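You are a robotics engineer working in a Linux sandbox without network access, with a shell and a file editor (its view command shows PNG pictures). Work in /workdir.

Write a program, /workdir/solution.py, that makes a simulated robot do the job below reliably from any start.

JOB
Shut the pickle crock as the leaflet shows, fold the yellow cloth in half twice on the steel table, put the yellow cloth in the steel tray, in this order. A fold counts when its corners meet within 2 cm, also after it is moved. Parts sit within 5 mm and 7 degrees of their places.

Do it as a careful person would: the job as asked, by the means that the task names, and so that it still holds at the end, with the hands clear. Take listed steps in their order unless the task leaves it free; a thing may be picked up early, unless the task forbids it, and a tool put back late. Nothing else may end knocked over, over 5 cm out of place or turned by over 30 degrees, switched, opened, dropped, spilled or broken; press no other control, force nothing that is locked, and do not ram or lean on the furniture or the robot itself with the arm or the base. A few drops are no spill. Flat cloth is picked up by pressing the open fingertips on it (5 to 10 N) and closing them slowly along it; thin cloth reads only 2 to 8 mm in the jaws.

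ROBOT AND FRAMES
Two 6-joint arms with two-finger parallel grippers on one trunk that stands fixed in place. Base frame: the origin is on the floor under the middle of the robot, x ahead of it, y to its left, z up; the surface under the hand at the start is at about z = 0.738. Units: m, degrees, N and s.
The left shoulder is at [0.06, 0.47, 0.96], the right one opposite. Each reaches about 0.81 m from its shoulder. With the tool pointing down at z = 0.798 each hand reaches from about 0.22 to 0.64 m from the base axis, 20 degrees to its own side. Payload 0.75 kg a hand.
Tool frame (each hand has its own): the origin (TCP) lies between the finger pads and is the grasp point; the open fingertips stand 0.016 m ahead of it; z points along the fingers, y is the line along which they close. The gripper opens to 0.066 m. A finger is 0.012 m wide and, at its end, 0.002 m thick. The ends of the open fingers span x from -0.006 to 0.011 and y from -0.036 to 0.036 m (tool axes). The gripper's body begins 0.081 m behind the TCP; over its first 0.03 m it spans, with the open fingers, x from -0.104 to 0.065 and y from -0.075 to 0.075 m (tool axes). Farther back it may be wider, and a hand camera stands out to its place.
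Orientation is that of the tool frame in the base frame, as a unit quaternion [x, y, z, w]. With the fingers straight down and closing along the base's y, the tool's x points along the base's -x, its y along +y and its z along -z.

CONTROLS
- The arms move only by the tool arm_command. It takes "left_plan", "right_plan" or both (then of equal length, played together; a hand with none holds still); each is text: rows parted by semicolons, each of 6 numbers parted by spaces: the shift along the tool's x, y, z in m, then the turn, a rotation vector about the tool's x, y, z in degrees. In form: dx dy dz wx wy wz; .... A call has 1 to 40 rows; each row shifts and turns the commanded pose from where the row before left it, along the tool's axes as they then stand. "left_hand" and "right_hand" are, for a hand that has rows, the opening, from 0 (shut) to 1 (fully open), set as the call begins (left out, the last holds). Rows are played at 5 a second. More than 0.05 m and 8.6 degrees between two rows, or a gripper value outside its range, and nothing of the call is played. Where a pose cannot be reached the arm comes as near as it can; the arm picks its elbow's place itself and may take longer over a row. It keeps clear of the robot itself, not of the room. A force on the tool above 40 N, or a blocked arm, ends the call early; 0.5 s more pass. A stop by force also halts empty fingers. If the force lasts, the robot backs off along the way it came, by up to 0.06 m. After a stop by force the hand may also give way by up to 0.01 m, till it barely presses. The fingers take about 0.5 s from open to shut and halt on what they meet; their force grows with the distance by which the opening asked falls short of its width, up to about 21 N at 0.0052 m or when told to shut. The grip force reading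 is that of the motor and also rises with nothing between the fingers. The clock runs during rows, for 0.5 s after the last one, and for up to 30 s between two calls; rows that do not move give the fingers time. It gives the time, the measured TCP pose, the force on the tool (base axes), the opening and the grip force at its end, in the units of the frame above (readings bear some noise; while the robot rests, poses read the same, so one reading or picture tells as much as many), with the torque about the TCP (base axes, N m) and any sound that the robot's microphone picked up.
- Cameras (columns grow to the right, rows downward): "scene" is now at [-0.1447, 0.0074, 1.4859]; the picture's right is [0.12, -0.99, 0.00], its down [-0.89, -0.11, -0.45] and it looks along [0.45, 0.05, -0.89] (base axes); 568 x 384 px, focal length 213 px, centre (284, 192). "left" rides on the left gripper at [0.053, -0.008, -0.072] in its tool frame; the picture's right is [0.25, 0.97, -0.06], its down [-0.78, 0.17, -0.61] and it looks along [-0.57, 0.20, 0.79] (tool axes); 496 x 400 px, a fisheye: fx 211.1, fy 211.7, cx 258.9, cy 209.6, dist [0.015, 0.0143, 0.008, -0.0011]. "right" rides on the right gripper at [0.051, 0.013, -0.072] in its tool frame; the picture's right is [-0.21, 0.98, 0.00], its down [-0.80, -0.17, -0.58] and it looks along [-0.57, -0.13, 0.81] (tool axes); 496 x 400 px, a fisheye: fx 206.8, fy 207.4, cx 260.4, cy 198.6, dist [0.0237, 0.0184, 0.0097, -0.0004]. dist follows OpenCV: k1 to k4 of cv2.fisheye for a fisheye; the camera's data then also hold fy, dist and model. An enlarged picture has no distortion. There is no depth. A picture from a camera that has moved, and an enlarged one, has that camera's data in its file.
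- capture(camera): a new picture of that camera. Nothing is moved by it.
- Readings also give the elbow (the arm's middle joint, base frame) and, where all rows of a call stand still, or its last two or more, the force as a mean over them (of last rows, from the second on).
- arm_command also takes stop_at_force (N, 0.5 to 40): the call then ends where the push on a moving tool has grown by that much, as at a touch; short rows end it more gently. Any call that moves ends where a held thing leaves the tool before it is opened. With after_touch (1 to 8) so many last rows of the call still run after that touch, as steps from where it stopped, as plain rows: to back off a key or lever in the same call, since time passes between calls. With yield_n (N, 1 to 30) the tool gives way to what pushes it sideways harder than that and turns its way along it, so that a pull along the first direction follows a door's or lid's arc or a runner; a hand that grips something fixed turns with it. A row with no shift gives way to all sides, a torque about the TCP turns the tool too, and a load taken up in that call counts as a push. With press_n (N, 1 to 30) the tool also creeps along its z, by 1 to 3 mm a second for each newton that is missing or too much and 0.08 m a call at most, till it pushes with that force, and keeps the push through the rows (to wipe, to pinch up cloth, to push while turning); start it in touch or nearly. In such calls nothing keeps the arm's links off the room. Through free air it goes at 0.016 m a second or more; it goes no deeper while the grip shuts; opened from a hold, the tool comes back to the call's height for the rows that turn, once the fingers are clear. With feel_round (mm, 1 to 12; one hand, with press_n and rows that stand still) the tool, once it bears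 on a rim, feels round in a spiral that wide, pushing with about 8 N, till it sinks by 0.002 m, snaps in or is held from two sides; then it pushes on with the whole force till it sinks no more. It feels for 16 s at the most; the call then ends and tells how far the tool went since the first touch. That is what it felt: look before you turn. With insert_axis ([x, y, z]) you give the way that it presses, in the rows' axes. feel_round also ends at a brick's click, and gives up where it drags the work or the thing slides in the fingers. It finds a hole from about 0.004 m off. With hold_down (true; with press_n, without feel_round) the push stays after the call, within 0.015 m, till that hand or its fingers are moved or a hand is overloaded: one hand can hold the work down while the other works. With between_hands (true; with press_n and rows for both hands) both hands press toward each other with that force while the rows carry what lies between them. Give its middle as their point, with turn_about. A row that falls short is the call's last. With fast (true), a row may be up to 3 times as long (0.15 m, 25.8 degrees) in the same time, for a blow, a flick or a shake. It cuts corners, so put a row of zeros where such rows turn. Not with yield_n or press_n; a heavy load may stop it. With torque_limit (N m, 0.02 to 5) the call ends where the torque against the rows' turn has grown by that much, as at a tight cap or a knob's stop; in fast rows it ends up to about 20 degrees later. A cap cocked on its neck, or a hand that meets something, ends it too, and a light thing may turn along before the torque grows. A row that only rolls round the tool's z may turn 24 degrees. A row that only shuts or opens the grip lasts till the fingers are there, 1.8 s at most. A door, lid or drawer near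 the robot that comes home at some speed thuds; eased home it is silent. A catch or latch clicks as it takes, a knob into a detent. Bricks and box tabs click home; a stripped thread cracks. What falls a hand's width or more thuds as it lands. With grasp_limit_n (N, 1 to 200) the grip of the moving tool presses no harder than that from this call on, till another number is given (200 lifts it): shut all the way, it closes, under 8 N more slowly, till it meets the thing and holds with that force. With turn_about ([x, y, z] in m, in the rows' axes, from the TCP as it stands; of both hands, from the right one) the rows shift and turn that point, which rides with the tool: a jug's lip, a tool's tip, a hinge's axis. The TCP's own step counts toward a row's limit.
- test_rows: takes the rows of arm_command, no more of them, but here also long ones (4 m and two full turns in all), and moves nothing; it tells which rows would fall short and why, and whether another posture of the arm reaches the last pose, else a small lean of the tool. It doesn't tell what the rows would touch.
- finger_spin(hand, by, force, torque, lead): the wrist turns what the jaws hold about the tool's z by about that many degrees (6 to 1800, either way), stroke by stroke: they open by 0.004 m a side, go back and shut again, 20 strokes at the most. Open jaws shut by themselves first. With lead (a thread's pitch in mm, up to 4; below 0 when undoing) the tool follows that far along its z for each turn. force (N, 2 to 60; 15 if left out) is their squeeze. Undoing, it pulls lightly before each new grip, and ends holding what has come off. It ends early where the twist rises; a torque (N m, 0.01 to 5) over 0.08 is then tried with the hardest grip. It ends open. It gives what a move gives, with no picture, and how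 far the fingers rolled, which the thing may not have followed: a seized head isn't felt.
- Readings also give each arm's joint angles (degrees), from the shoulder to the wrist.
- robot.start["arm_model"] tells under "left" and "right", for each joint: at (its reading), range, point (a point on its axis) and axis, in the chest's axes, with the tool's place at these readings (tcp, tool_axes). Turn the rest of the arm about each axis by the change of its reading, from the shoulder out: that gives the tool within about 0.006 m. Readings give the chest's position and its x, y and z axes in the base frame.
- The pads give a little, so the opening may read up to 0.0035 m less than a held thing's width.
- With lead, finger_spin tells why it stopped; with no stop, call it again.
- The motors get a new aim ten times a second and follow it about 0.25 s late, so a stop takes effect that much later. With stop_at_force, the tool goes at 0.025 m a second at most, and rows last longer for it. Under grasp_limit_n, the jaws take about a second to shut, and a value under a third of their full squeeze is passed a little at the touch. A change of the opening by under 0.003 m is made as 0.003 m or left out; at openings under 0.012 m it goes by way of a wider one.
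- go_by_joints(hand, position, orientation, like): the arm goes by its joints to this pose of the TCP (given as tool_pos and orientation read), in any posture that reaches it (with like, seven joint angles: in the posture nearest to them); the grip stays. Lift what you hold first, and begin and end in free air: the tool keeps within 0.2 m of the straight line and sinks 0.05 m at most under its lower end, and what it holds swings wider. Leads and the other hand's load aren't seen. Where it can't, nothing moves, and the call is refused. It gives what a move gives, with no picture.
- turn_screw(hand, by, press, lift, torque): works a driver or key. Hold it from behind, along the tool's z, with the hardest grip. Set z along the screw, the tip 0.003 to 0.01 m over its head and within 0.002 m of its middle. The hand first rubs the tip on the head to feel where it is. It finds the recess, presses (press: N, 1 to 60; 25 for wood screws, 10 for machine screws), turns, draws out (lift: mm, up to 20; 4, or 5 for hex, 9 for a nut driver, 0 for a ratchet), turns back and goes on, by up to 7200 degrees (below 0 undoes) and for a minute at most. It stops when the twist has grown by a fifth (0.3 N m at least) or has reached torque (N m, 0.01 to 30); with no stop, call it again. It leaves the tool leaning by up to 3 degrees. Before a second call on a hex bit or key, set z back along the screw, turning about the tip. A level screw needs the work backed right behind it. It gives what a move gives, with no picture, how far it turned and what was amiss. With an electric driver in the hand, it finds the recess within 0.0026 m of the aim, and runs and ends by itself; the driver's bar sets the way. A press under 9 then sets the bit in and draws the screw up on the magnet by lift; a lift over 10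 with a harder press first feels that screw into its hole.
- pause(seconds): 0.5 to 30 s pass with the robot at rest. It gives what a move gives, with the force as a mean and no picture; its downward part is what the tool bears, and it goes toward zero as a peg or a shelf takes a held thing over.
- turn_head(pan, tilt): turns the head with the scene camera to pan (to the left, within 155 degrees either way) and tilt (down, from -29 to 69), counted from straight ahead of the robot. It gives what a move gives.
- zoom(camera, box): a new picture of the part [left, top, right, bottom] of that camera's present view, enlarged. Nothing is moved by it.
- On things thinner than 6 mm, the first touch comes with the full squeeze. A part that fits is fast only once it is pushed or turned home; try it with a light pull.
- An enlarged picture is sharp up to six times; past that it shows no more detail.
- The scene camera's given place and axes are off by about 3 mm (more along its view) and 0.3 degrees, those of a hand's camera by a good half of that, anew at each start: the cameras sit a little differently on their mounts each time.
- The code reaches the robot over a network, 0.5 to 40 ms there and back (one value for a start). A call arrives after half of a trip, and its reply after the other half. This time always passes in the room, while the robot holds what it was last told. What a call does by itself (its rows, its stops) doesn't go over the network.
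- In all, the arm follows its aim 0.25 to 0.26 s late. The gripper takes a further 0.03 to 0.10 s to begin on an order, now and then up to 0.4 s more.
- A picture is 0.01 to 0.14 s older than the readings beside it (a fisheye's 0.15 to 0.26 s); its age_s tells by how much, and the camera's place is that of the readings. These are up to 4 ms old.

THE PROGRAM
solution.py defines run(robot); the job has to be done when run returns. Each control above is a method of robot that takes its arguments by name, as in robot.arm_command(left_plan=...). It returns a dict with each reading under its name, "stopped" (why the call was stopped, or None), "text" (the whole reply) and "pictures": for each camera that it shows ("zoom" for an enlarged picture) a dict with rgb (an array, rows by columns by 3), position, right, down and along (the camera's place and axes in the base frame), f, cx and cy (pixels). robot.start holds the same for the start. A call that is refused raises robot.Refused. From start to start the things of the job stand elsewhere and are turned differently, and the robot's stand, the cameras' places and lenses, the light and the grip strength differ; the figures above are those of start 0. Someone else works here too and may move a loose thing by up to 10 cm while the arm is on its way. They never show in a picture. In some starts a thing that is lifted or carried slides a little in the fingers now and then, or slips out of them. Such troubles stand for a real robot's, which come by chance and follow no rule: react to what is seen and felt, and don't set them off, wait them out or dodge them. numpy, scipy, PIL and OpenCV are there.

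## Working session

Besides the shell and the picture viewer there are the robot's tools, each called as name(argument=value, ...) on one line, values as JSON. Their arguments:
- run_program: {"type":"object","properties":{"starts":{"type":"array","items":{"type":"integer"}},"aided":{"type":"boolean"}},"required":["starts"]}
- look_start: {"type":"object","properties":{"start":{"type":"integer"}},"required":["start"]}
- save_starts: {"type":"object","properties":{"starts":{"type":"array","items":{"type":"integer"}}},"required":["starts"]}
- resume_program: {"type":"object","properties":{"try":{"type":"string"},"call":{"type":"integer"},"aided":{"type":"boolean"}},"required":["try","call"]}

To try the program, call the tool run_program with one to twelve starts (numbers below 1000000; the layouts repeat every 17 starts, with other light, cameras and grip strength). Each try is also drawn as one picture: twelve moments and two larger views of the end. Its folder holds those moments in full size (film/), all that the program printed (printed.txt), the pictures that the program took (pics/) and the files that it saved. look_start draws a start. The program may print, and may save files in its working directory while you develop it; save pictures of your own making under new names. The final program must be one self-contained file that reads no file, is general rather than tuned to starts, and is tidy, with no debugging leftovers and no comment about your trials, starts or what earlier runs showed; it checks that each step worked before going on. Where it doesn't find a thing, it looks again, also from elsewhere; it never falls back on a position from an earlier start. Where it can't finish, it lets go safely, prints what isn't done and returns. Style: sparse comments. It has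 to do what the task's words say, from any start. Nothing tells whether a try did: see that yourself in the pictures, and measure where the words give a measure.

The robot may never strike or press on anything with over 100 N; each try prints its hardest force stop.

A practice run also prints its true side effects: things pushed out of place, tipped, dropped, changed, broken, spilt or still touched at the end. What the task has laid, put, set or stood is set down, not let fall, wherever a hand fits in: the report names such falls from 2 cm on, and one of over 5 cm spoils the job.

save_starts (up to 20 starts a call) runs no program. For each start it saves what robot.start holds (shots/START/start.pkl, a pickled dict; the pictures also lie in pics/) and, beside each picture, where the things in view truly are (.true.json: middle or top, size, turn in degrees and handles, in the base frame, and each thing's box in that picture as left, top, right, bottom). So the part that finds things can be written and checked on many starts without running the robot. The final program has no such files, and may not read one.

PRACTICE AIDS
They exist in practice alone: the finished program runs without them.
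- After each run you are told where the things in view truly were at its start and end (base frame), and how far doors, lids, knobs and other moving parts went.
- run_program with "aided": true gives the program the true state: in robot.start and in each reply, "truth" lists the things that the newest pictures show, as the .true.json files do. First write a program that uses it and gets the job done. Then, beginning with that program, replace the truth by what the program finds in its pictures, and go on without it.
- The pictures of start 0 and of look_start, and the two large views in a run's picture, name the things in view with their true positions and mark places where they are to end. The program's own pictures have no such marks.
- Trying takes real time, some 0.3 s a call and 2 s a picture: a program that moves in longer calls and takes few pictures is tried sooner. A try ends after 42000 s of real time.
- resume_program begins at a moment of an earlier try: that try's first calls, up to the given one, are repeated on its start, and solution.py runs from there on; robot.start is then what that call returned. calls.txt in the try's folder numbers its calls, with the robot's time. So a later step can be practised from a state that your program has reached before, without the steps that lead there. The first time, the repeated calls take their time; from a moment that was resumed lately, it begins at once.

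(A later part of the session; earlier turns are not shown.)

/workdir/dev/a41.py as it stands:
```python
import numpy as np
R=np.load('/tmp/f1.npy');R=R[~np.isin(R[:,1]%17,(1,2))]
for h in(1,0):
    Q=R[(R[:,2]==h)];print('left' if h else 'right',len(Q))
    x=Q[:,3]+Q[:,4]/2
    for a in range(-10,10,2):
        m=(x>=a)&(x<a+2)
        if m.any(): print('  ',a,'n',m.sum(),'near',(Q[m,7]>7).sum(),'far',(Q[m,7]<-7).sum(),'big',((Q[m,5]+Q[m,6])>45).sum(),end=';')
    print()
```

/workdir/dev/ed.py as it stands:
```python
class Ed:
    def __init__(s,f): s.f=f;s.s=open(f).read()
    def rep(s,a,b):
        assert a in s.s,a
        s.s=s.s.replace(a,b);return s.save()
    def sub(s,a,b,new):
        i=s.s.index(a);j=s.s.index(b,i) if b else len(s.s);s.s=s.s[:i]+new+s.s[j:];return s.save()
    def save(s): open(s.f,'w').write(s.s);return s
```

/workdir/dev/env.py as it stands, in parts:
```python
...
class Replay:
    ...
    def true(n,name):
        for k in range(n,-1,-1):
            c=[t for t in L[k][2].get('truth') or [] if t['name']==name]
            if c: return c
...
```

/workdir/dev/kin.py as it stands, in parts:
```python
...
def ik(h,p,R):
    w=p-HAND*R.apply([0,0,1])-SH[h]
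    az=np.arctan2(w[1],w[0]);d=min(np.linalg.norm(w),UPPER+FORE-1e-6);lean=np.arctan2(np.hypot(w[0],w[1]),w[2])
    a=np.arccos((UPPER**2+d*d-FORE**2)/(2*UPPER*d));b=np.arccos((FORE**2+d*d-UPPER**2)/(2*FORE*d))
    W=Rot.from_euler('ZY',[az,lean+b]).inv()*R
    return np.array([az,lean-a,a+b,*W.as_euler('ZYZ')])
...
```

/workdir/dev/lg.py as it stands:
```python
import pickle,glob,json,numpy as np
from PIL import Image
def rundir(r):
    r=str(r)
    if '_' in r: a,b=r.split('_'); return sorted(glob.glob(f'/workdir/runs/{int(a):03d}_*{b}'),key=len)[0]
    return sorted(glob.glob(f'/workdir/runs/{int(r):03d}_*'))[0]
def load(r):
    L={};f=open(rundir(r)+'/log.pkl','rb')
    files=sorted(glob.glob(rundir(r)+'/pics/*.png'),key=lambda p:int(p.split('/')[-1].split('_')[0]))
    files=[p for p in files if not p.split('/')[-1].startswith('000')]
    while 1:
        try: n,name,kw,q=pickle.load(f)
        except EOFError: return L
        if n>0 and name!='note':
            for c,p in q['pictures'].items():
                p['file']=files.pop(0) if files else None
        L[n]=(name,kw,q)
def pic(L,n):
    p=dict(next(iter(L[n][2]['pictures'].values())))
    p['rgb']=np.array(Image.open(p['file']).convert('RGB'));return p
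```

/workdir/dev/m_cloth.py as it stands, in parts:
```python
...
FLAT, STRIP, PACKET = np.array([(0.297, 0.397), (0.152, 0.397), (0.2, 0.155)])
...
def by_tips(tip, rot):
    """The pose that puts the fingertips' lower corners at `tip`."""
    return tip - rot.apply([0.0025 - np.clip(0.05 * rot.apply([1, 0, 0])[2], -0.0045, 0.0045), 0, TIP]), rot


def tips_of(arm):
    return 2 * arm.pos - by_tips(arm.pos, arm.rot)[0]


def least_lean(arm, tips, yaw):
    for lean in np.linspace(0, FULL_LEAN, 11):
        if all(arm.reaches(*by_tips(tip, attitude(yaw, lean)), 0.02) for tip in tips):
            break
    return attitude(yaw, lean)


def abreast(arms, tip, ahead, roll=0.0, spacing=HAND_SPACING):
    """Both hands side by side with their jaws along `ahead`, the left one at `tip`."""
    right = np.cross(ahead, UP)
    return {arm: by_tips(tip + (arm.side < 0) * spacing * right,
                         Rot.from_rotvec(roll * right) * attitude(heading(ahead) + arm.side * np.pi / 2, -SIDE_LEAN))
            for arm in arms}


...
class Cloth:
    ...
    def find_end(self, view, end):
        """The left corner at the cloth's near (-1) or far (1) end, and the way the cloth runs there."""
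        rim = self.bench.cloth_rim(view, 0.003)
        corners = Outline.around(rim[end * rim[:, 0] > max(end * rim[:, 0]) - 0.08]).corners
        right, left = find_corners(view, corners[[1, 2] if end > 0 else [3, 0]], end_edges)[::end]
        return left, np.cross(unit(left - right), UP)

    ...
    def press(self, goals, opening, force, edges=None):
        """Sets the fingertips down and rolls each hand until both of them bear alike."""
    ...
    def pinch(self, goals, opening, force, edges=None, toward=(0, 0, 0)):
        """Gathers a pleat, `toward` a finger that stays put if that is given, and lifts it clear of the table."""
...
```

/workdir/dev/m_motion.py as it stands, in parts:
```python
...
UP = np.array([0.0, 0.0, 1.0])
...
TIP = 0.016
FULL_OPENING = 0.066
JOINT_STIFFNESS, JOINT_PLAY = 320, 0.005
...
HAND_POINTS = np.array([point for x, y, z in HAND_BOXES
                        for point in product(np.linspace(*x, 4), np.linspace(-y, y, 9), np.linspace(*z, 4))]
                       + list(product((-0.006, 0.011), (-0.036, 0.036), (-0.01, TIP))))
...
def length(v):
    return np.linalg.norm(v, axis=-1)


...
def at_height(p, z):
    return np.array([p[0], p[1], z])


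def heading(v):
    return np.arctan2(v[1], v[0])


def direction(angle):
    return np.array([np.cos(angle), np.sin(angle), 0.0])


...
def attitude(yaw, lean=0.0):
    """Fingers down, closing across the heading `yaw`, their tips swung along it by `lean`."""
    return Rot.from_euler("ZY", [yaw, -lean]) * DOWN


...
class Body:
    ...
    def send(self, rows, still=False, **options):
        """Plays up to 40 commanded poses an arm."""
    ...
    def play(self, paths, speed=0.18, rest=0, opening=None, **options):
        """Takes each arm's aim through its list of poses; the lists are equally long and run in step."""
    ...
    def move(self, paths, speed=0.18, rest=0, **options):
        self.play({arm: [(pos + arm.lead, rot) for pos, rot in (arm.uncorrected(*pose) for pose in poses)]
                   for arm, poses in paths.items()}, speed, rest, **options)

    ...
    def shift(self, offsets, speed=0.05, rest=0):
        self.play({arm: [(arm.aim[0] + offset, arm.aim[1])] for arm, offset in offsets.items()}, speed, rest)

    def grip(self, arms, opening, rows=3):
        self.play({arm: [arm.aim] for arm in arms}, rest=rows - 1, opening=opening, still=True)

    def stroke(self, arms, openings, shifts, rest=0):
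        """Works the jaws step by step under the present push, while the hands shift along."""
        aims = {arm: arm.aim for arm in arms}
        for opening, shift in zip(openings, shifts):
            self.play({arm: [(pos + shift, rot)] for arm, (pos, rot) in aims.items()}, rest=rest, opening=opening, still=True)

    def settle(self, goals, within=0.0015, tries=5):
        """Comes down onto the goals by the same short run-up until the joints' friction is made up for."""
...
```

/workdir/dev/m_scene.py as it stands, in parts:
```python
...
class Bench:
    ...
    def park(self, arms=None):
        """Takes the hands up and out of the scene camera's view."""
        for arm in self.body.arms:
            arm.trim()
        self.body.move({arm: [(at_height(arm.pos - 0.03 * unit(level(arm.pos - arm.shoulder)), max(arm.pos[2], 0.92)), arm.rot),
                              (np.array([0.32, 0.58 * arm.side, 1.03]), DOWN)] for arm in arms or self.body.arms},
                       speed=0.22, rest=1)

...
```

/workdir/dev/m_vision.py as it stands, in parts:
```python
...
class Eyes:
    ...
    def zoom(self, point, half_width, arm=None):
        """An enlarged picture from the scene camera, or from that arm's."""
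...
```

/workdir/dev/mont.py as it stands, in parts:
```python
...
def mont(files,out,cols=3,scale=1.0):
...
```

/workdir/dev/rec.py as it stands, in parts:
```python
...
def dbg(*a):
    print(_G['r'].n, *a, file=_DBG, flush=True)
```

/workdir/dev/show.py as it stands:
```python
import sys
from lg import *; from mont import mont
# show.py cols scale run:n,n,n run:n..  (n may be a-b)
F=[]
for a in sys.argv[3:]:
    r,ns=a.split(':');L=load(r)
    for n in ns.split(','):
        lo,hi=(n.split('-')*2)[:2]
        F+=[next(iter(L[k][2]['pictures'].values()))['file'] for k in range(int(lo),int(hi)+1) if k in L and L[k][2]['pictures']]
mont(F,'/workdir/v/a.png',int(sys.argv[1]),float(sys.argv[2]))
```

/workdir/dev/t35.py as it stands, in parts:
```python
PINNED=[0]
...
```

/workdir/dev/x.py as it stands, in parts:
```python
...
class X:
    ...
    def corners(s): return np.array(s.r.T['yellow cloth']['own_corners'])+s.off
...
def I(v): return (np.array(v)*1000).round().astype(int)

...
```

```bash
cd /workdir/dev; ./d3 071 35 36 37 38 39 40 41 42 43 44 45 46 | cut -c1-330; python a40.py 71 71 >/dev/null; python a41.py
```

```text
== 35 
  46 SETBACK the fingers have missed the cloth strip [-9 -28 20] [-390 18 9] [-382 7 17] c [-2 9] trim [-5 6] [4 0] pinch [4. 11.8] [25 15] lifted [-7 10 3] [-5 7 14] c [19 3] seen [1 1] [-4 0] 
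  180 over [-40 -10 20] swept [-15 10 22] [-5 3 14] 
  222 FOLD2 [-5 -13] [-4 13] [-4 5] [2 3 7 2] 0.27 max 26 26 trim [0 3] pinch [5.3] [7] out -8 0.46 
  276 TRAY [-14 4] [0 11] [-5 5] [5 5 12 6] 0.25 max 16 17 [7 4] 0
== 36 strip [6 -21 38] [-335 -9 1] [-338 -7 1] c [-1 5] trim [3 4] [5 0] pinch [10.9 3.4] [15 15] lifted [-36 -12 -38] [-9 11 17] 
  148 SETBACK the lower layer is not in the fingers strip [6 -21 37] [-329 -29 8] [-343 -18 1] c [-1 4] trim [3 2] [6 1] pinch [3.4 3.2] [16 17] lifted [-4 5 13] [-7 20 7] c [14 3] seen [5 -1] [-6 1] 
  202 over [-33 -20 20] swept [-10 -10 9] [-2 6 19] 
  247 FOLD2 [19 -20] [-1 -7] [6 8] [1 11 5 1] 0.26 max 31 32 out 199 0.74 trim [0 1] pinch [7.] [9] out -17 0.74 
  303 TRAY [9 1] [-4 -3] [10 2] [6 20 12 6] 0.24 max 15 17 [12 -5] 0
== 37 strip [3 -7 0] [-393 8 0] [-393 12 6] c [-3 6] trim [-3 4] [1 0] pinch [3.8 4.9] [17 13] lifted [-1 12 -2] [-6 13 3] c [0 5] seen [-2 1] [-7 -1] 
  111 over [-45 -12 17] swept [-22 2 18] [-6 8 20] 
  153 FOLD2 [3 -6] [-12 6] [0 9] [2 11 16 0] 0.27 max 19 25 trim [0 1] pinch [6.6] [8] out -14 0.98 
  219 TRAY [3 0] [-8 -15] [1 -1] [6 15 19 4] 0.25 max 19 24 [-5 7] 0
== 38 strip [4 -8 1] [-391 5 1] [-392 11 8] c [-1 7] trim [-3 2] [6 0] pinch [4.1 3.7] [22 10] lifted [0 10 -2] [0 7 15] c [3 -1] seen [-2 0] [-6 -1] 
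  121 over [-38 -19 19] swept [-12 -7 13] [7 -2 14] 
  162 FOLD2 [4 -7] [7 -8] [12 1] [2 4 13 1] 0.26 max 12 15 out 188 0.66 trim [1 4] pinch [6.7] [7] out -22 0.66 
  231 TRAY [1 -1] [3 -13] [10 -4] [7 9 19 5] 0.25 max 13 19 [-9 -2] 0
== 39 strip [-1 -9 2] [-329 2 1] [-331 7 8] c [-1 6] trim [1 2] [-3 0] pinch [2.4 4.1] [15 18] lifted [-1 9 0] [-6 14 6] c [2 1] seen [-2 -1] [-6 -1] 
  119 over [-32 -21 16] swept [2 -7 7] [10 4 20] 
  162 FOLD2 [2 -6] [0 -3] [19 1] [2 10 10 1] 0.26 max 19 21 trim [0 2] pinch [6.] [6] out -15 0.68 
  214 TRAY [1 0] [10 -16] [22 -1] [7 14 15 5] 0.25 max 22 23 [-8 -1] 0
== 40 strip [-1 -2 69] [-359 21 1] [-359 26 8] c [-1 6] trim [0 -2] [-1 0] pinch [8.4 10.8] [13 5] lifted [0 15 0] [-3 17 17] c [6 3] seen [-3 0] [-4 2] 
  128 over [-44 -13 14] swept [-17 3 22] [-5 7 15] 
  171 FOLD2 [-1 -3] [-8 4] [-2 6] [3 10 15 1] 0.27 max 10 17 out 200 0.82 trim [0 0] pinch [6.9] [6] out -15 0.71 
  233 TRAY [-1 -1] [-6 -8] [-3 2] [7 14 19 5] 0.25 max 10 16 [-7 -9] 0
== 41 strip [2 -5 1] [-357 14 1] [-356 18 7] c [-2 4] trim [-3 3] [-3 0] pinch [4.3 4.3] [12 9] lifted [2 16 3] [-5 16 12] c [3 5] seen [-3 1] [-7 0] 
  115 over [-43 -15 16] swept [-18 1 24] [-5 5 21] 
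  159 FOLD2 [2 -3] [-4 7] [2 8] [3 8 12 1] 0.26 max 12 16 trim [0 1] pinch [6.1] [8] out -25 0.68 
  218 TRAY [-1 -1] [-6 -6] [2 3] [7 12 18 5] 0.24 max 12 15 [-5 -4] 0
== 42 strip [1 -4 1] [-359 -7 1] [-358 -5 4] c [0 5] trim [1 2] [-2 0] pinch [12. 5.] [23 13] lifted [-44 -15 -40] [-8 11 15] 
  115 SETBACK the lower layer is not in the fingers strip [1 -4 1] [-361 -20 1] [-361 -11 6] c [3 13] trim [4 1] [-2 0] pinch [3.5 4.7] [20 15] lifted [-7 8 4] [-15 14 10] c [5 6] seen [0 -1] [-8 0] 
  164 over [-41 -22 16] swept [-16 -21 8] [0 3 14] 
  211 FOLD2 [2 -4] [-5 -12] [1 5] [2 3 8 1] 0.25 max 18 19 trim [0 0] pinch [6.] [9] out -24 0.57 
  271 TRAY [1 -2] [-8 -11] [2 1] [6 8 12 5] 0.22 max 16 16 [12 -11] 0
== 43 strip [2 -3 1] [-364 -18 1] [-364 -15 6] c [1 3] trim [-4 5] [2 0] pinch [4.3 8.4] [17 15] lifted [-4 18 -1] [-5 17 6] c [11 3] seen [-5 1] [-4 2] 
  111 over [-33 -14 20] swept [4 -2 16] [7 4 14] 
  155 FOLD2 [2 -2] [8 4] [9 10] [3 5 8 1] 0.27 max 14 14 trim [0 1] pinch [4.9] [14] out -16 0.71 
  219 TRAY [0 4] [7 -13] [12 -3] [7 11 14 5] 0.25 max 18 20 [0 -9] 0
== 44 strip [4 -9 1] [-393 12 1] [-395 14 8] c [-2 3] trim [0 9] [-6 0] pinch [6.1 5.8] [15 24] lifted [0 6 8] [-6 11 16] c [0 8] seen [0 2] [-3 0] 
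  117 over [-38 -14 15] swept [-35 -7 6] [-8 1 15] 
  161 FOLD2 [5 -8] [-24 -6] [-5 1] [3 9 6 1] 0.27 max 29 29 out 198 0.52 trim [0 -1] pinch [4.1] [10] out -21 0.57 
  218 TRAY [4 -6] [-21 -4] [-7 -1] [7 14 11 5] 0.24 max 25 26 [9 11] 0
== 45 strip [2 -6 1] [-392 1 1] [-393 8 7] c [-1 9] trim [-5 5] [-3 0] pinch [7.5 11.7] [16 19] lifted [-35 2 -34] [-4 15 17] 
  114 SETBACK the lower layer is not in the fingers strip [2 -6 1] [-381 -8 6] [-386 7 8] c [0 3] trim [2 2] [-2 0] pinch [2.3 2.6] [18 16] lifted [-6 4 1] [-14 17 2] c [6 1] seen [5 -1] [-6 -1] 
  163 over [-41 -22 18] swept [-22 -11 16] [-6 -3 22] 
  209 FOLD2 [3 -5] [-14 -7] [4 0] [2 12 12 1] 0.26 max 19 20 out 192 0.98 trim [-1 -2] pinch [6.] [3] out -21 0.98 
  278 TRAY [2 -3] [-12 -12] [3 -2] [6 16 16 5] 0.24 max 18 20 [1 4] 0
== 46 strip [1 -3 0] [-390 16 0] [-390 18 5] c [-3 1] trim [-6 7] [5 0] pinch [4.8 4.8] [18 17] lifted [0 22 -5] [-5 20 6] c [5 1] seen [-1 1] [-8 -3] 
  129 over [-39 -17 18] swept [-3 6 15] [1 6 15] 
  171 FOLD2 [1 -4] [-1 8] [5 6] [2 7 6 0] 0.26 max 12 14 out 194 0.62 trim [0 1] pinch [8.7] [10] out 132 0.63 trim [3 6] pinch [2.1] [14] out 130 0.66 trim [-5 -8] pinch [2.4] [15] out 130 0.63 trim [1 5] pinch [5.7] [7] put_in_tray:1324 < main:1401 < run:1377 Setback('the cloth does not lie in the tray')
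left 10
   -4 n 3 near 0 far 0 big 0;   -2 n 4 near 0 far 0 big 0;   0 n 1 near 0 far 0 big 0;   2 n 2 near 0 far 0 big 0;
right 10
   -4 n 2 near 0 far 0 big 0;   -2 n 1 near 0 far 0 big 0;   0 n 5 near 0 far 0 big 0;   2 n 2 near 0 far 0 big 0;
```

```bash
cd /workdir/dev
cat kin.py; python - <<'E'
from lg import *
L=load('071_start42');m=L[0][2]['arm_model']['left'];print(m['range'])
print([l for l in open(rundir('071_start42')+'/dbg.txt')][4:12])
E
```

```text
import numpy as np
from scipy.spatial.transform import Rotation as Rot
UPPER,FORE,HAND=0.30588,0.3,0.19975
SH={'left':np.array([.06,.47,.96]),'right':np.array([.06,-.47,.96])}
def ik(h,p,R):
    w=p-HAND*R.apply([0,0,1])-SH[h]
    az=np.arctan2(w[1],w[0]);d=min(np.linalg.norm(w),UPPER+FORE-1e-6);lean=np.arctan2(np.hypot(w[0],w[1]),w[2])
    a=np.arccos((UPPER**2+d*d-FORE**2)/(2*UPPER*d));b=np.arccos((FORE**2+d*d-UPPER**2)/(2*FORE*d))
    W=Rot.from_euler('ZY',[az,lean+b]).inv()*R
    return np.array([az,lean-a,a+b,*W.as_euler('ZYZ')])
def fk(h,q):
    A=Rot.from_euler('ZY',q[:2]);B=Rot.from_euler('ZY',[q[0],q[1]+q[2]]);R=B*Rot.from_euler('ZYZ',q[3:])
    return SH[h]+A.apply([0,0,UPPER])+B.apply([0,0,FORE])+R.apply([0,0,HAND]),R
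[[-175.0, 175.0], [-104.0, 70.0], [0.0, 0.0], [2.0, 178.0], [-175.0, 175.0], [-105.0, 126.0], [-175.0, 175.0]]
['54 STOP stopped in row 1 (right hand): the held thing left the tool; the commanded pose is now the measured one\n', '57 pinch [2. 2.] [11  7]\n', '59 hang [274 179  49] [ 4  2 50] [   8 -380   54] [   2 -382   55] 0.08\n', '66 look [426  -9] [144 388] -1.1 [ 5  1  0 11]\n', '67 state [362 186   1] [5 2 1] [  -3 -395    1] [  -6 -394    4] 1\n', '82 look [484  38] [366 151] 0.9 [ 1  9  3 12]\n', '83 state [656 112   2] [ 1 -4  1] [-359   -7    1] [-358   -5    4] 1\n', '83 end -17 -6\n']
```

```bash
cd /workdir/dev; python - <<'E'
from kin import *
np.set_printoptions(precision=0,suppress=True)
DOWN=Rot.from_quat([0,1,0,0])
for L in(35,45):
  for y in(0.1,0.0):
    for (x,z),s in zip(((.3,.765),(.3,.93),(.4,.87),(.5,.77),(.55,.77)),(0,90,130,180,180)):
        print(np.degrees(ik('left',np.array([x,y,z]),Rot.from_euler('x',-L,degrees=True)*DOWN*Rot.from_euler('z',-s,degrees=True))),end='')
    print()
E
```

```text
[-47.  41. 109. -84.  23.  31.][ -47.   18.  104.  -39.   38. -110.][ -37.   36.   89.  -44.   41. -136.][ -30.   61.   66.  -45.   44. -180.][-28.  69.  48. -40.  53. 174.]
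[-56.  50.  90. -62.  21.  -1.][ -56.   31.   84.  -31.   39. -126.][ -46.   47.   70.  -36.   42. -154.][-39.  72.  42. -36.  49. 161.][-36.  92.   0. -30.  68. 151.]
[ -44.   44.  113. -108.   33.   57.][-44.  17. 109. -62.  35. -86.][ -34.   36.   94.  -64.   41. -116.][ -27.   61.   69.  -63.   45. -162.][ -25.   69.   53.  -55.   51. -171.]
[-54.  51.  95. -99.  25.  38.][ -54.   29.   92.  -53.   31. -104.][ -44.   46.   77.  -57.   37. -133.][-37.  71.  49. -55.  44. 179.][-34.  83.  25. -46.  54. 168.]
```

```bash
cd /workdir/dev; python st.py 071 42:80; cat > r4.py <<'E'
SCOOP=0.82
def scoop(tip,ahead,spin=0,opening=0):
    rot=Rot.from_euler('ZX',[heading(ahead),-SCOOP])*DOWN*Rot.from_euler('z',-spin)
    return tip-rot.apply([.0025,opening/2,TIP]),rot
def main(x):
    c=x.c;b=x.b;l,r=b.arms;E=x.B.eyes
    view=c.view();corner,ahead=c.find_end(view,-1);right=np.cross(ahead,UP);corner=at_height(corner,x.z);A=np.array([ahead,-right,UP]).T
    def note(tag,pic=1):
        C=x.corners();print(tag,I((tips_of(l)-corner)@A),I((tips_of(r)-corner)@A),*I((C[[0,2,1]]-corner)@A),I([l.width*10,r.width*10]))
        if pic: E.zoom(l.pos,.07,l);E.zoom(l.pos+.04*right,.13)
    at=corner+.044*ahead
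    b.move({l:[scoop(at-.06*right+.15*UP,ahead)]},opening=.044)
    c.press(abreast([r],corner+.015*right+.028*ahead,ahead,.035),FULL_OPENING,12,{r:[(corner+.115*right,-ahead)]})
    w=np.linspace(.066,.034,7);b.stroke([r],w,np.outer(JOINT_PLAY+(.066-w)/2,ahead))
    at=corner+(tips_of(r)-corner)@ahead*ahead
    b.settle({l:scoop(at-.02*right+.006*UP,ahead,0,.044)},.002,3);note('before')
    b.move({l:[scoop(at+.015*right+.006*UP,ahead,0,.044)]},.04,2);note('in')
    for w in(.033,.022,.011,0): b.move({l:[scoop(at+.015*right+(.016-w/4.4)*UP,ahead,0,w)]},opening=w,still=True)
    b.grip([l],0,2);note('shut')
    w=np.linspace(.028,0,6);aims=r.aim,l.aim
    for v in w: b.play({a:[(p+(.034-v)/2*ahead,R)] for a,(p,R) in zip((r,l),aims)},right_hand=v/.066,still=True)
    for _ in range(2): b.send({r:[(r.reading[0]+up*UP,r.aim[1]) for up in(0,.006,.012,.015,.015)]},still=True)
    def carry(tip,ahead,*st,**o):
        right=np.cross(ahead,UP);P={l:[],r:[]}
        for on,up,phi in st:
            t=at_height(tip+on*ahead,x.z+up);P[l].append(scoop(t+.015*right,ahead,min(phi,2.3)))
            P[r].append(abreast([r],t+.018*right+.025*(np.cos(phi)*ahead-np.sin(phi)*UP),ahead)[r])
        b.move(P,.08,2,**o)
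    carry(corner,ahead,(.055,.08,.8));note('lift')
    far=np.array([max(x.B.near_edge+.01,.32)+PACKET[0],corner[1]-.02,x.z])
    carry(far,direction(0),(-.26,.13,.9),(-.255,.2,1.3));note('drawn')
    corner,ahead=c.find_end(E.zoom(far,.25),1);corner=at_height(corner,x.z)
    ahead=direction(.6*heading(ahead));right=np.cross(ahead,UP);A=np.array([ahead,-right,UP]).T;tip=corner-.03*ahead
    carry(tip,ahead,(-.15,.165,1.8),(-.08,.11,2.2),(-.022,.055,2.6),(0,.03,2.8));note('over')
    b.grip([l],.02,3);note('open',0)
    b.shift({l:-.035*right},.04,1);note('out')
    b.shift({l:.08*UP},.1)
    for width in(.016,.028,.04,.06): b.move({r:[abreast([r],tip+.018*right+(width/2-.025)*ahead+(.018+width/8)*UP,ahead,.25)[r]]},.08,opening=width)
    b.move({r:[abreast([r],tip+.018*right+.02*ahead+up*UP,ahead,.3)[r] for up in(.026,.07)]},.04);note('swept',0)
    x.B.park();E.zoom(corner-.08*ahead+.07*right,.18)
E
./mk r4.py
```

```text
NAME draw_into_tray PINNED 1294
```

resume_program(try="071_start42", call=80, aided=true)

```text
start 42: the program ran to its end; ended at 206 s after 72 calls; force stops 0; side effects: none; picture: runs/072_start42/film.png
truly, at the start (base frame, m): wooden disc middle [0.459, 0.389, 0.765], turned -90.0 degrees; stone ring middle [0.471, 0.257, 0.752], turned 86.0 degrees; stone ring middle [0.642, 0.259, 0.752], turned 176.0 degrees; crock lid middle [0.379, 0.287, 0.764], turned -90.0 degrees; yellow cloth middle [0.495, -0.011, 0.737], its own corners [[0.352, 0.189, 0.737], [0.342, -0.207, 0.74], [0.64, -0.211, 0.737], [0.647, 0.186, 0.737]], 100% lying open; steel table top [0.638, -0.001, 0.736], turned -90.0 degrees; cloth tray top [0.502, -0.33, 0.74], turned -88.0 degrees; crock work board middle [0.483, 0.334, 0.74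], turned -90.0 degrees; pickle crock middle [0.586, 0.376, 0.793], turned -90.0 degrees
truly, at the end (base frame, m): wooden disc middle [0.459, 0.389, 0.765], turned -90.0 degrees; stone ring middle [0.471, 0.257, 0.752], turned 86.0 degrees; stone ring middle [0.642, 0.259, 0.752], turned 176.0 degrees; crock lid middle [0.379, 0.287, 0.764], turned -90.0 degrees; yellow cloth middle [0.438, -0.009, 0.743], its own corners [[0.526, 0.091, 0.738], [0.431, -0.027, 0.766], [0.382, -0.025, 0.768], [0.529, 0.086, 0.737]], 27% lying open; steel table top [0.638, -0.001, 0.736], turned -90.0 degrees; cloth tray top [0.502, -0.33, 0.74], turned -88.0 degrees; crock work board middle [0.483, 0.334, 0.74], turned -90.0 degrees; pickle crock middle [0.586, 0.376, 0.793], turned -90.0 degrees; steel tray middle [0.502, -0.33, 0.747], turned -88.0 degrees
before [44  6 24] [  46 -111   -1] [358 -24   2] [ 1 -9  1] [ 3 -6  4] [440 340]
in [ 47 -27  26] [  46 -111   -1] [358 -24   2] [ 1 -9  1] [ 3 -6  4] [440 340]
shut [ 46 -17  22] [  46 -111   -1] [358 -24   2] [ 1 -9  1] [ 3 -6  4] [  0 340]
lift [ 60 -10  73] [  65 -119   46] [358 -24   2] [  3 -40   1] [  9 -54   2] [  0 105]
drawn [-35 -25 191] [ -36 -139  163] [220 -36   2] [ -53 -156   56] [ -82 -148  104] [  0 105]
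over [-37 -13  31] [ -56 -114   21] [-6 -1  2] [-166 -100   42] [-139  -97   28] [  0 105]
open [-38 -13  31] [ -56 -114   21] [-6 -1  2] [-166 -100   42] [-139  -97   28] [200 105]
out [-35  23  19] [ -56 -114   21] [-6 -1  2] [-166 -100   42] [-139  -97   28] [200 105]
swept [-35  25  99] [ -16 -117   52] [-6 -1  2] [-165  -95   32] [-116 -104   30] [200 597]
```

```bash
cd /workdir/dev; cat > zs.py <<'E'
# zs.py RUN_startS cols scale slice  : zooms by index
import sys
from lg import *; from mont import mont
F=[]
for a in sys.argv[3:]:
    r,ix=a.split(':');L=load(r);Z=[q['pictures']['zoom']['file'] for n,(name,kw,q) in L.items() if name=='zoom'];print(len(Z))
    F+=[Z[int(i)] for i in ix.split(',')]
mont(F,'/workdir/v/a.png',int(sys.argv[1]),float(sys.argv[2]))
E
python zs.py 3 .7 072_start42:3,5,7,4,6,8
```

```text
19
```

View /workdir/v/a.png

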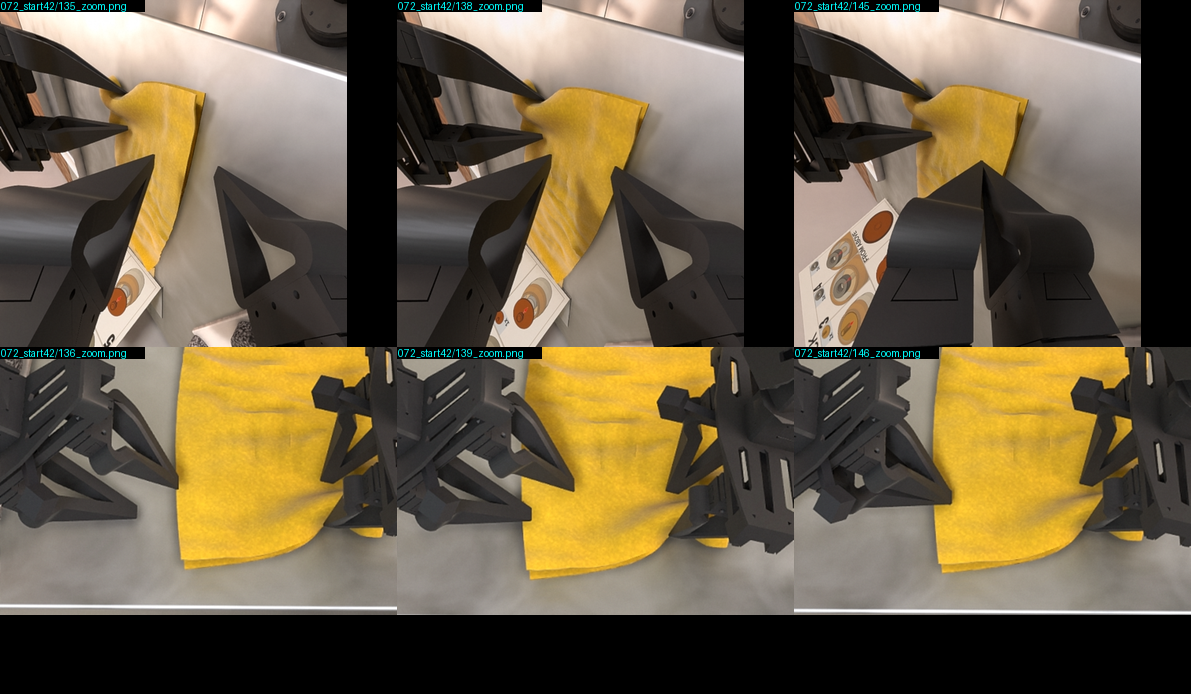

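```bash
cd /workdir/dev; python - <<'E'
from ed import Ed
e=Ed('r4.py')
e.rep('SCOOP=0.82','SCOOP=0.82;PINNED=[0];IN=.038')
e.sub("    b.move({l:[scoop(at-.06","    def carry",'''    b.move({l:[scoop(at-.12*right+.15*UP,ahead)]},opening=.036)
    c.press({r:by_tips(corner+IN*right+.028*ahead,Rot.from_rotvec(.035*right)*attitude(heading(ahead)-np.pi/2,.58))},FULL_OPENING,10,{r:[(corner+IN*right,-ahead),(corner+.02*ahead,-right)]})
    w=np.linspace(.066,.034,7);b.stroke([r],w,np.outer(JOINT_PLAY+(.066-w)/2,ahead))
    at=corner+(tips_of(r)-corner)@ahead*ahead
    p,R=scoop(at+.015*right+.006*UP,ahead,0,.036);print('clear',I(length((p+R.apply(HAND_POINTS[144:-8]))[:,None]-r.pos-r.rot.apply(HAND_POINTS[:-8])).min()))
    b.settle({l:scoop(at-.02*right+.006*UP,ahead,0,.036)},.002,3);note('before')
    b.move({l:[scoop(at+.015*right+.006*UP,ahead,0,.036)]},.04,2);note('in')
    for w in(.024,.012,0): b.move({l:[scoop(at+.015*right+(.016-w/3.6)*UP,ahead,0,w)]},opening=w,still=True)
    b.grip([l],0,2);note('shut')
    return
''')
e.rep('attitude(heading(ahead)-np.pi/2,.58)','attitude(heading(ahead)-np.pi/2,-.58)')
E
./mk r4.py
```

```text
(no output)
```

resume_program(try="071_start42", call=80, aided=true)

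```text
start 42: the program ran to its end; ended at 172 s after 42 calls; force stops 0; side effects: drying cloth is still touched; picture: runs/073_start42/film.png
truly, at the start (base frame, m): wooden disc middle [0.459, 0.389, 0.765], turned -90.0 degrees; stone ring middle [0.471, 0.257, 0.752], turned 86.0 degrees; stone ring middle [0.642, 0.259, 0.752], turned 176.0 degrees; crock lid middle [0.379, 0.287, 0.764], turned -90.0 degrees; yellow cloth middle [0.495, -0.011, 0.737], its own corners [[0.352, 0.189, 0.737], [0.342, -0.207, 0.74], [0.64, -0.211, 0.737], [0.647, 0.186, 0.737]], 100% lying open; steel table top [0.638, -0.001, 0.736], turned -90.0 degrees; cloth tray top [0.502, -0.33, 0.74], turned -88.0 degrees; crock work board middle [0.483, 0.334, 0.74], turned -90.0 degrees; pickle crock middle [0.586, 0.376, 0.793], turned -90.0 degrees
truly, at the end (base frame, m): wooden disc middle [0.459, 0.389, 0.765], turned -90.0 degrees; stone ring middle [0.471, 0.257, 0.752], turned 86.0 degrees; stone ring middle [0.642, 0.259, 0.752], turned 176.0 degrees; crock lid middle [0.379, 0.287, 0.764], turned -90.0 degrees; yellow cloth middle [0.498, 0.04, 0.738], its own corners [[0.663, 0.112, 0.738], [0.325, 0.109, 0.751], [0.319, 0.103, 0.737], [0.664, 0.108, 0.737]], 47% lying open; steel table top [0.638, -0.001, 0.736], turned -90.0 degrees; crock work board middle [0.483, 0.334, 0.74], turned -90.0 degrees; pickle crock middle [0.586, 0.376, 0.793], turned -90.0 degrees; steel tray middle [0.502, -0.33, 0.747], turned -88.0 degrees
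clear 34
before [41  9 23] [ 42 -37  -1] [358 -24   2] [16 -8  1] [14 -4  6] [360 340]
in [ 41 -24  22] [ 42 -37  -1] [358 -24   2] [14 -9  1] [19 -4  9] [360 340]
shut [ 41 -17  19] [ 42 -37  -1] [358 -24   2] [15 -8  1] [21 -2 15] [ 10 340]
```

```bash
cd /workdir/dev; python zs.py 3 .7 073_start42:3,5,7,4,6,8
```

```text
9
```

View /workdir/v/a.png

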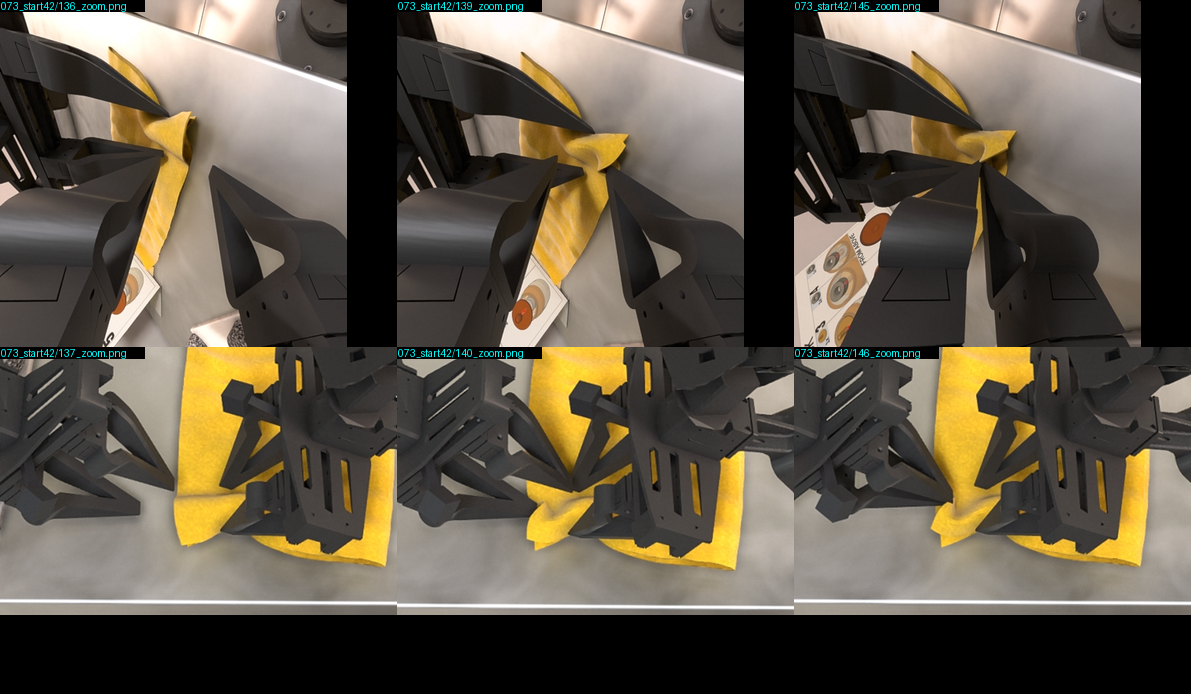

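```bash
cd /workdir/dev; python - <<'E'
from ed import Ed
e=Ed('r4.py')
e.rep("at=corner+(tips_of(r)-corner)@ahead*ahead","at=corner+((tips_of(r)-corner)@ahead-.013)*ahead")
e.rep("    return\n    def carry",'''    b.send({r:[(r.reading[0]+up*UP,r.aim[1]) for up in(0,.006,.012,.02,.03,.04,.04)]},still=True,right_hand=.049/.066)
    b.move({r:[abreast([r],corner+.018*right+.019*ahead+.06*UP,ahead)[r]]})
    b.move({l:[scoop(corner+.026*ahead+.015*right+.012*UP,ahead)]});note('left')
    c.pinch(abreast([r],corner+.018*right+.019*ahead,ahead,.035),.049,12,{r:[(corner+.118*right,-ahead)]},ahead)
    def carry''')
e.rep(".025*(np.cos",".014*(np.cos").rep("tip=corner-.03*ahead","tip=corner-.025*ahead").rep("(width/2-.025)","(width/2-.014)").rep("(.016,.028,.04,.06)","(.016,.028,.04)")
e.rep(";print('clear',I(length((p+R.apply(HAND_POINTS[144:-8]))[:,None]-r.pos-r.rot.apply(HAND_POINTS[:-8])).min()))","")
E
./mk r4.py
```

```text
(no output)
```

resume_program(try="071_start42", call=80, aided=true)

```text
start 42: the program ran to its end; ended at 260 s after 108 calls; force stops 0; side effects: none; picture: runs/074_start42/film.png
truly, at the start (base frame, m): wooden disc middle [0.459, 0.389, 0.765], turned -90.0 degrees; stone ring middle [0.471, 0.257, 0.752], turned 86.0 degrees; stone ring middle [0.642, 0.259, 0.752], turned 176.0 degrees; crock lid middle [0.379, 0.287, 0.764], turned -90.0 degrees; yellow cloth middle [0.495, -0.011, 0.737], its own corners [[0.352, 0.189, 0.737], [0.342, -0.207, 0.74], [0.64, -0.211, 0.737], [0.647, 0.186, 0.737]], 100% lying open; steel table top [0.638, -0.001, 0.736], turned -90.0 degrees; cloth tray top [0.502, -0.33, 0.74], turned -88.0 degrees; crock work board middle [0.483, 0.334, 0.74], turned -90.0 degrees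; pickle crock middle [0.586, 0.376, 0.793], turned -90.0 degrees
truly, at the end (base frame, m): wooden disc middle [0.459, 0.389, 0.765], turned -90.0 degrees; stone ring middle [0.471, 0.257, 0.752], turned 86.0 degrees; stone ring middle [0.642, 0.259, 0.752], turned 176.0 degrees; crock lid middle [0.379, 0.287, 0.764], turned -90.0 degrees; yellow cloth middle [0.434, 0.03, 0.74], its own corners [[0.525, 0.11, 0.738], [0.53, 0.104, 0.74], [0.405, -0.024, 0.746], [0.527, 0.105, 0.737]], 26% lying open; steel table top [0.638, -0.001, 0.736], turned -90.0 degrees; cloth tray top [0.502, -0.33, 0.74], turned -88.0 degrees; crock work board middle [0.483, 0.334, 0.74], turned -90.0 degrees; pickle crock middle [0.586, 0.376, 0.793], turned -90.0 degrees; steel tray middle [0.502, -0.33, 0.747], turned -88.0 degrees
before [29  9 23] [ 42 -37  -1] [358 -24   2] [15 -8  2] [11 -5  8] [360 340]
in [ 29 -25  23] [ 42 -37  -1] [358 -24   2] [ 12 -10   3] [ 14 -10  15] [360 340]
shut [ 32 -18  22] [ 42 -37  -1] [358 -24   2] [13 -9  1] [ 13 -13  27] [ 18 340]
left [ 32 -17  20] [  16 -117   50] [358 -24   2] [17 -3  1] [ 13 -12  25] [ 18 490]
lift [ 53 -10  71] [  55 -122   52] [358 -24   2] [  6 -33   1] [ 37 -15  89] [18 65]
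drawn [-35 -25 187] [ -42 -141  169] [221 -16   2] [ -85 -141   95] [-43 -36 209] [18 65]
over [-30 -14  30] [ -44 -118   22] [-6 -1  2] [-136 -129   10] [-15 -17  49] [18 65]
open [-30 -14  30] [ -44 -118   22] [-6 -1  2] [-136 -129   10] [-30 -10  38] [198  65]
out [-30  22  19] [ -44 -118   22] [-6 -1  2] [-136 -129   10] [-28 -10  38] [198  65]
swept [-29  22 100] [ -15 -121   47] [-6 -1  2] [-133 -128   10] [-1 -7  4] [198 395]
```

```bash
cd /workdir/dev; python zs.py 4 .55 074_start42:5,7,9,12,6,13,18,-1
```

```text
22
```

View /workdir/v/a.png

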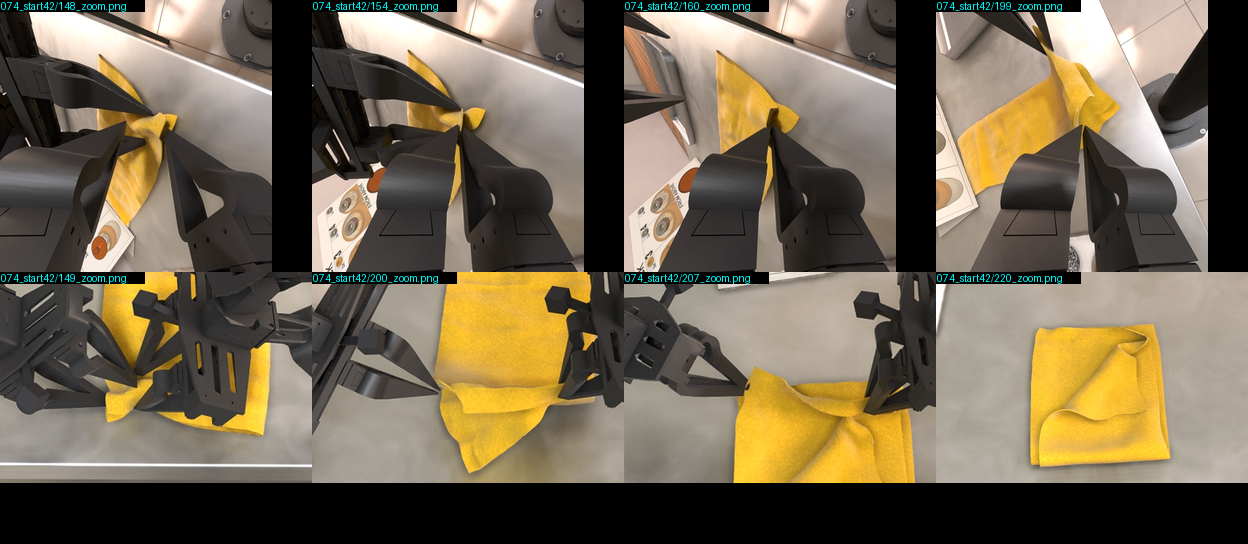

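```bash
cd /workdir/dev; cat > r5.py <<'E'
PINNED=[0]
def main(x):
    import re
    b=x.b;l,r=b.arms
    first=1
    for flip in(0,1):
      for yaw in(0,-.35,-.7):
        out=[]
        for y in(0,.06,.12):
            R=Rot.from_euler('ZX',[yaw,-.75])*DOWN*Rot.from_euler('z',-np.pi*flip)
            mid=Rot.from_euler('ZX',[yaw,-.75])*DOWN*Rot.from_euler('z',-np.pi*flip/2)
            P=[(np.array([.35,.2,.95]),mid),(np.array([.32,y,.85]),R)]+[(np.array([v,y,x.z+.005]),R) for v in np.arange(.3,.1,-.01)]
            aim=l.aim;rows=[]
            for p,Q in P: rows.append([*aim[1].inv().apply(p-aim[0]),*(aim[1].inv()*Q).as_rotvec(degrees=True)]);aim=p,Q
            t=x.r._r.test_rows(left_plan=';'.join(' '.join(f'{v:.5f}' for v in w) for w in rows))['text']
            if first: print(t[:400]);first=0
            m=re.search(r'[Rr]ows? (\d+)',t);out.append((round(.33-.01*int(m[1]),2) if m else 0,'body' in t))
        print(flip,yaw,out)
E
./mk r5.py
```

```text
(no output)
```

resume_program(try="071_start42", call=80, aided=true)

```text
start 42: the program ran to its end; ended at 123 s after 21 calls; force stops 0; side effects: none; picture: runs/075_start42/film.png
truly, at the start (base frame, m): wooden disc middle [0.459, 0.389, 0.765], turned -90.0 degrees; stone ring middle [0.471, 0.257, 0.752], turned 86.0 degrees; stone ring middle [0.642, 0.259, 0.752], turned 176.0 degrees; crock lid middle [0.379, 0.287, 0.764], turned -90.0 degrees; yellow cloth middle [0.495, -0.011, 0.737], its own corners [[0.352, 0.189, 0.737], [0.342, -0.207, 0.74], [0.64, -0.211, 0.737], [0.647, 0.186, 0.737]], 100% lying open; steel table top [0.638, -0.001, 0.736], turned -90.0 degrees; cloth tray top [0.502, -0.33, 0.74], turned -88.0 degrees; crock work board middle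 [0.483, 0.334, 0.74], turned -90.0 degrees; pickle crock middle [0.586, 0.376, 0.793], turned -90.0 degrees
truly, at the end (base frame, m): wooden disc middle [0.459, 0.389, 0.765], turned -90.0 degrees; stone ring middle [0.471, 0.257, 0.752], turned 86.0 degrees; stone ring middle [0.642, 0.259, 0.752], turned 176.0 degrees; crock lid middle [0.379, 0.287, 0.764], turned -90.0 degrees; yellow cloth middle [0.498, 0.039, 0.738], its own corners [[0.663, 0.112, 0.738], [0.305, 0.107, 0.74], [0.304, 0.105, 0.737], [0.664, 0.108, 0.737]], 48% lying open; steel table top [0.638, -0.001, 0.736], turned -90.0 degrees; cloth tray top [0.502, -0.33, 0.74], turned -88.0 degrees; crock work board middle [0.483, 0.334, 0.74], turned -90.0 degrees; pickle crock middle [0.586, 0.376, 0.793], turned -90.0 degrees; steel tray middle [0.502, -0.33, 0.747], turned -88.0 degrees
left hand would fall short: row 10, 11, 12, 13, 14, 15, 16, 17, 18, 19, 20, 21, 22 (row 10: the arm would meet the robot's body; short by 0.009 m and 0.0 degrees; no clear posture reaches the last pose from here)
0 0 [(0.23, True), (0.23, True), (0.23, True)]
0 -0.35 [(0.21, True), (0.21, True), (0.21, True)]
0 -0.7 [(0.19, True), (0.18, True), (0.18, True)]
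1 0 [(0.28, True), (0.28, True), (0.28, True)]
1 -0.35 [(0.25, True), (0.25, True), (0.25, True)]
1 -0.7 [(0.21, True), (0.21, True), (0.21, True)]
```

```bash
cd /workdir/dev; python - <<'E'
import json,glob,numpy as np
for s in range(17):
    T={}
    for k in(s,s+17,s+34):
        for f in glob.glob(f'/workdir/shots/{k}/pics/*.true.json'):
            j=json.load(open(f));j=j if isinstance(j,list) else j.get('things',j)
            for t in j: T[t['name']]=t
    t=T['steel table'];a=np.radians(t['yaw']+90);c=t['top']
    print(s,round((c[0]+c[1]*np.tan(a)-.356/np.cos(a))*1000),round(np.degrees(a)),end=' | ')
print(t)
E
python show.py 2 1 071_start42:81,82
```

```text
0 228 1 | 1 244 0 | 2 216 -2 | 3 285 5 | 4 308 5 | 5 245 4 | 6 294 6 | 7 281 5 | 8 282 0 | 9 224 -5 | 10 256 7 | 11 253 -4 | 12 248 -6 | 13 204 2 | 14 203 -3 | 15 217 2 | 16 315 -1 | {'name': 'steel table', 'top': [0.671, -0.006, 0.743], 'size': [0.962, 0.712], 'yaw': -91.0}
```

View /workdir/v/a.png

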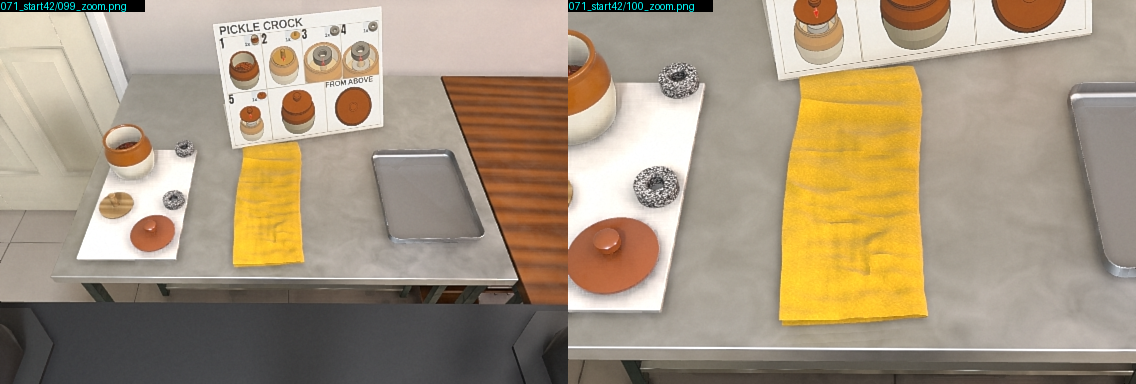

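```bash
cd /workdir/dev; cp r4.py r6.py; python - <<'E'
from ed import Ed
e=Ed('r6.py')
e.rep("b.move({l:[scoop(at-.12*right+.15*UP,ahead)]},opening=.036)","b.move({l:[scoop(at-.17*right+.2*UP,ahead)]},opening=.044)")
e.sub("    c.press({r:by_tips(corner+IN","    b.move({r:[abreast([r],corner+.018*right+.019*ahead+.06",'''    t=corner+.05*ahead+.029*right;R=least_lean(r,[t],heading(ahead));print('lean',R.apply(UP))
    c.press({r:by_tips(t,Rot.from_rotvec(-.03*ahead)*R)},FULL_OPENING,9,{r:[(corner+.05*ahead,-right),(corner+.02*right,-ahead)]})
    w=np.linspace(.066,.046,5);b.stroke([r],w,np.outer(JOINT_PLAY+(.066-w)/2,right));note('arch')
    pin=r.aim[0]+r.aim[1].apply([0,-.025,TIP]);Q=[Rot.from_rotvec(a*ahead) for a in np.linspace(0,.7,8)]
    b.play({r:[(pin+q.apply(r.aim[0]-pin),q*r.aim[1]) for q in Q]},.08,2)
    edge=tips_of(r)+r.rot.apply([0,.023,0]);print('edge',I((edge-corner)@A),r.force)
    at=edge-.027*ahead+.018*right-.003*UP
    p,R=scoop(at,ahead);print('clear',I(length((p+R.apply(HAND_POINTS))[:,None]-r.pos-r.rot.apply(HAND_POINTS)).min()))
    b.settle({l:scoop(at-.035*right,ahead)},.002,3);note('before')
    b.move({l:[scoop(at,ahead)]},.04,2);note('in')
    for w in(.03,.015,0): b.grip([l],w,1)
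    b.grip([l],0,2);note('shut')
    b.send({r:[(r.reading[0]+up*(UP+right/2),r.aim[1]) for up in(0,.006,.012,.02,.03,.04,.06,.06)]},still=True,right_hand=.049/.066)
''')
e.rep("c.pinch(abreast([r]","return\n    c.pinch(abreast([r]")
E
./mk r6.py
```

```text
(no output)
```

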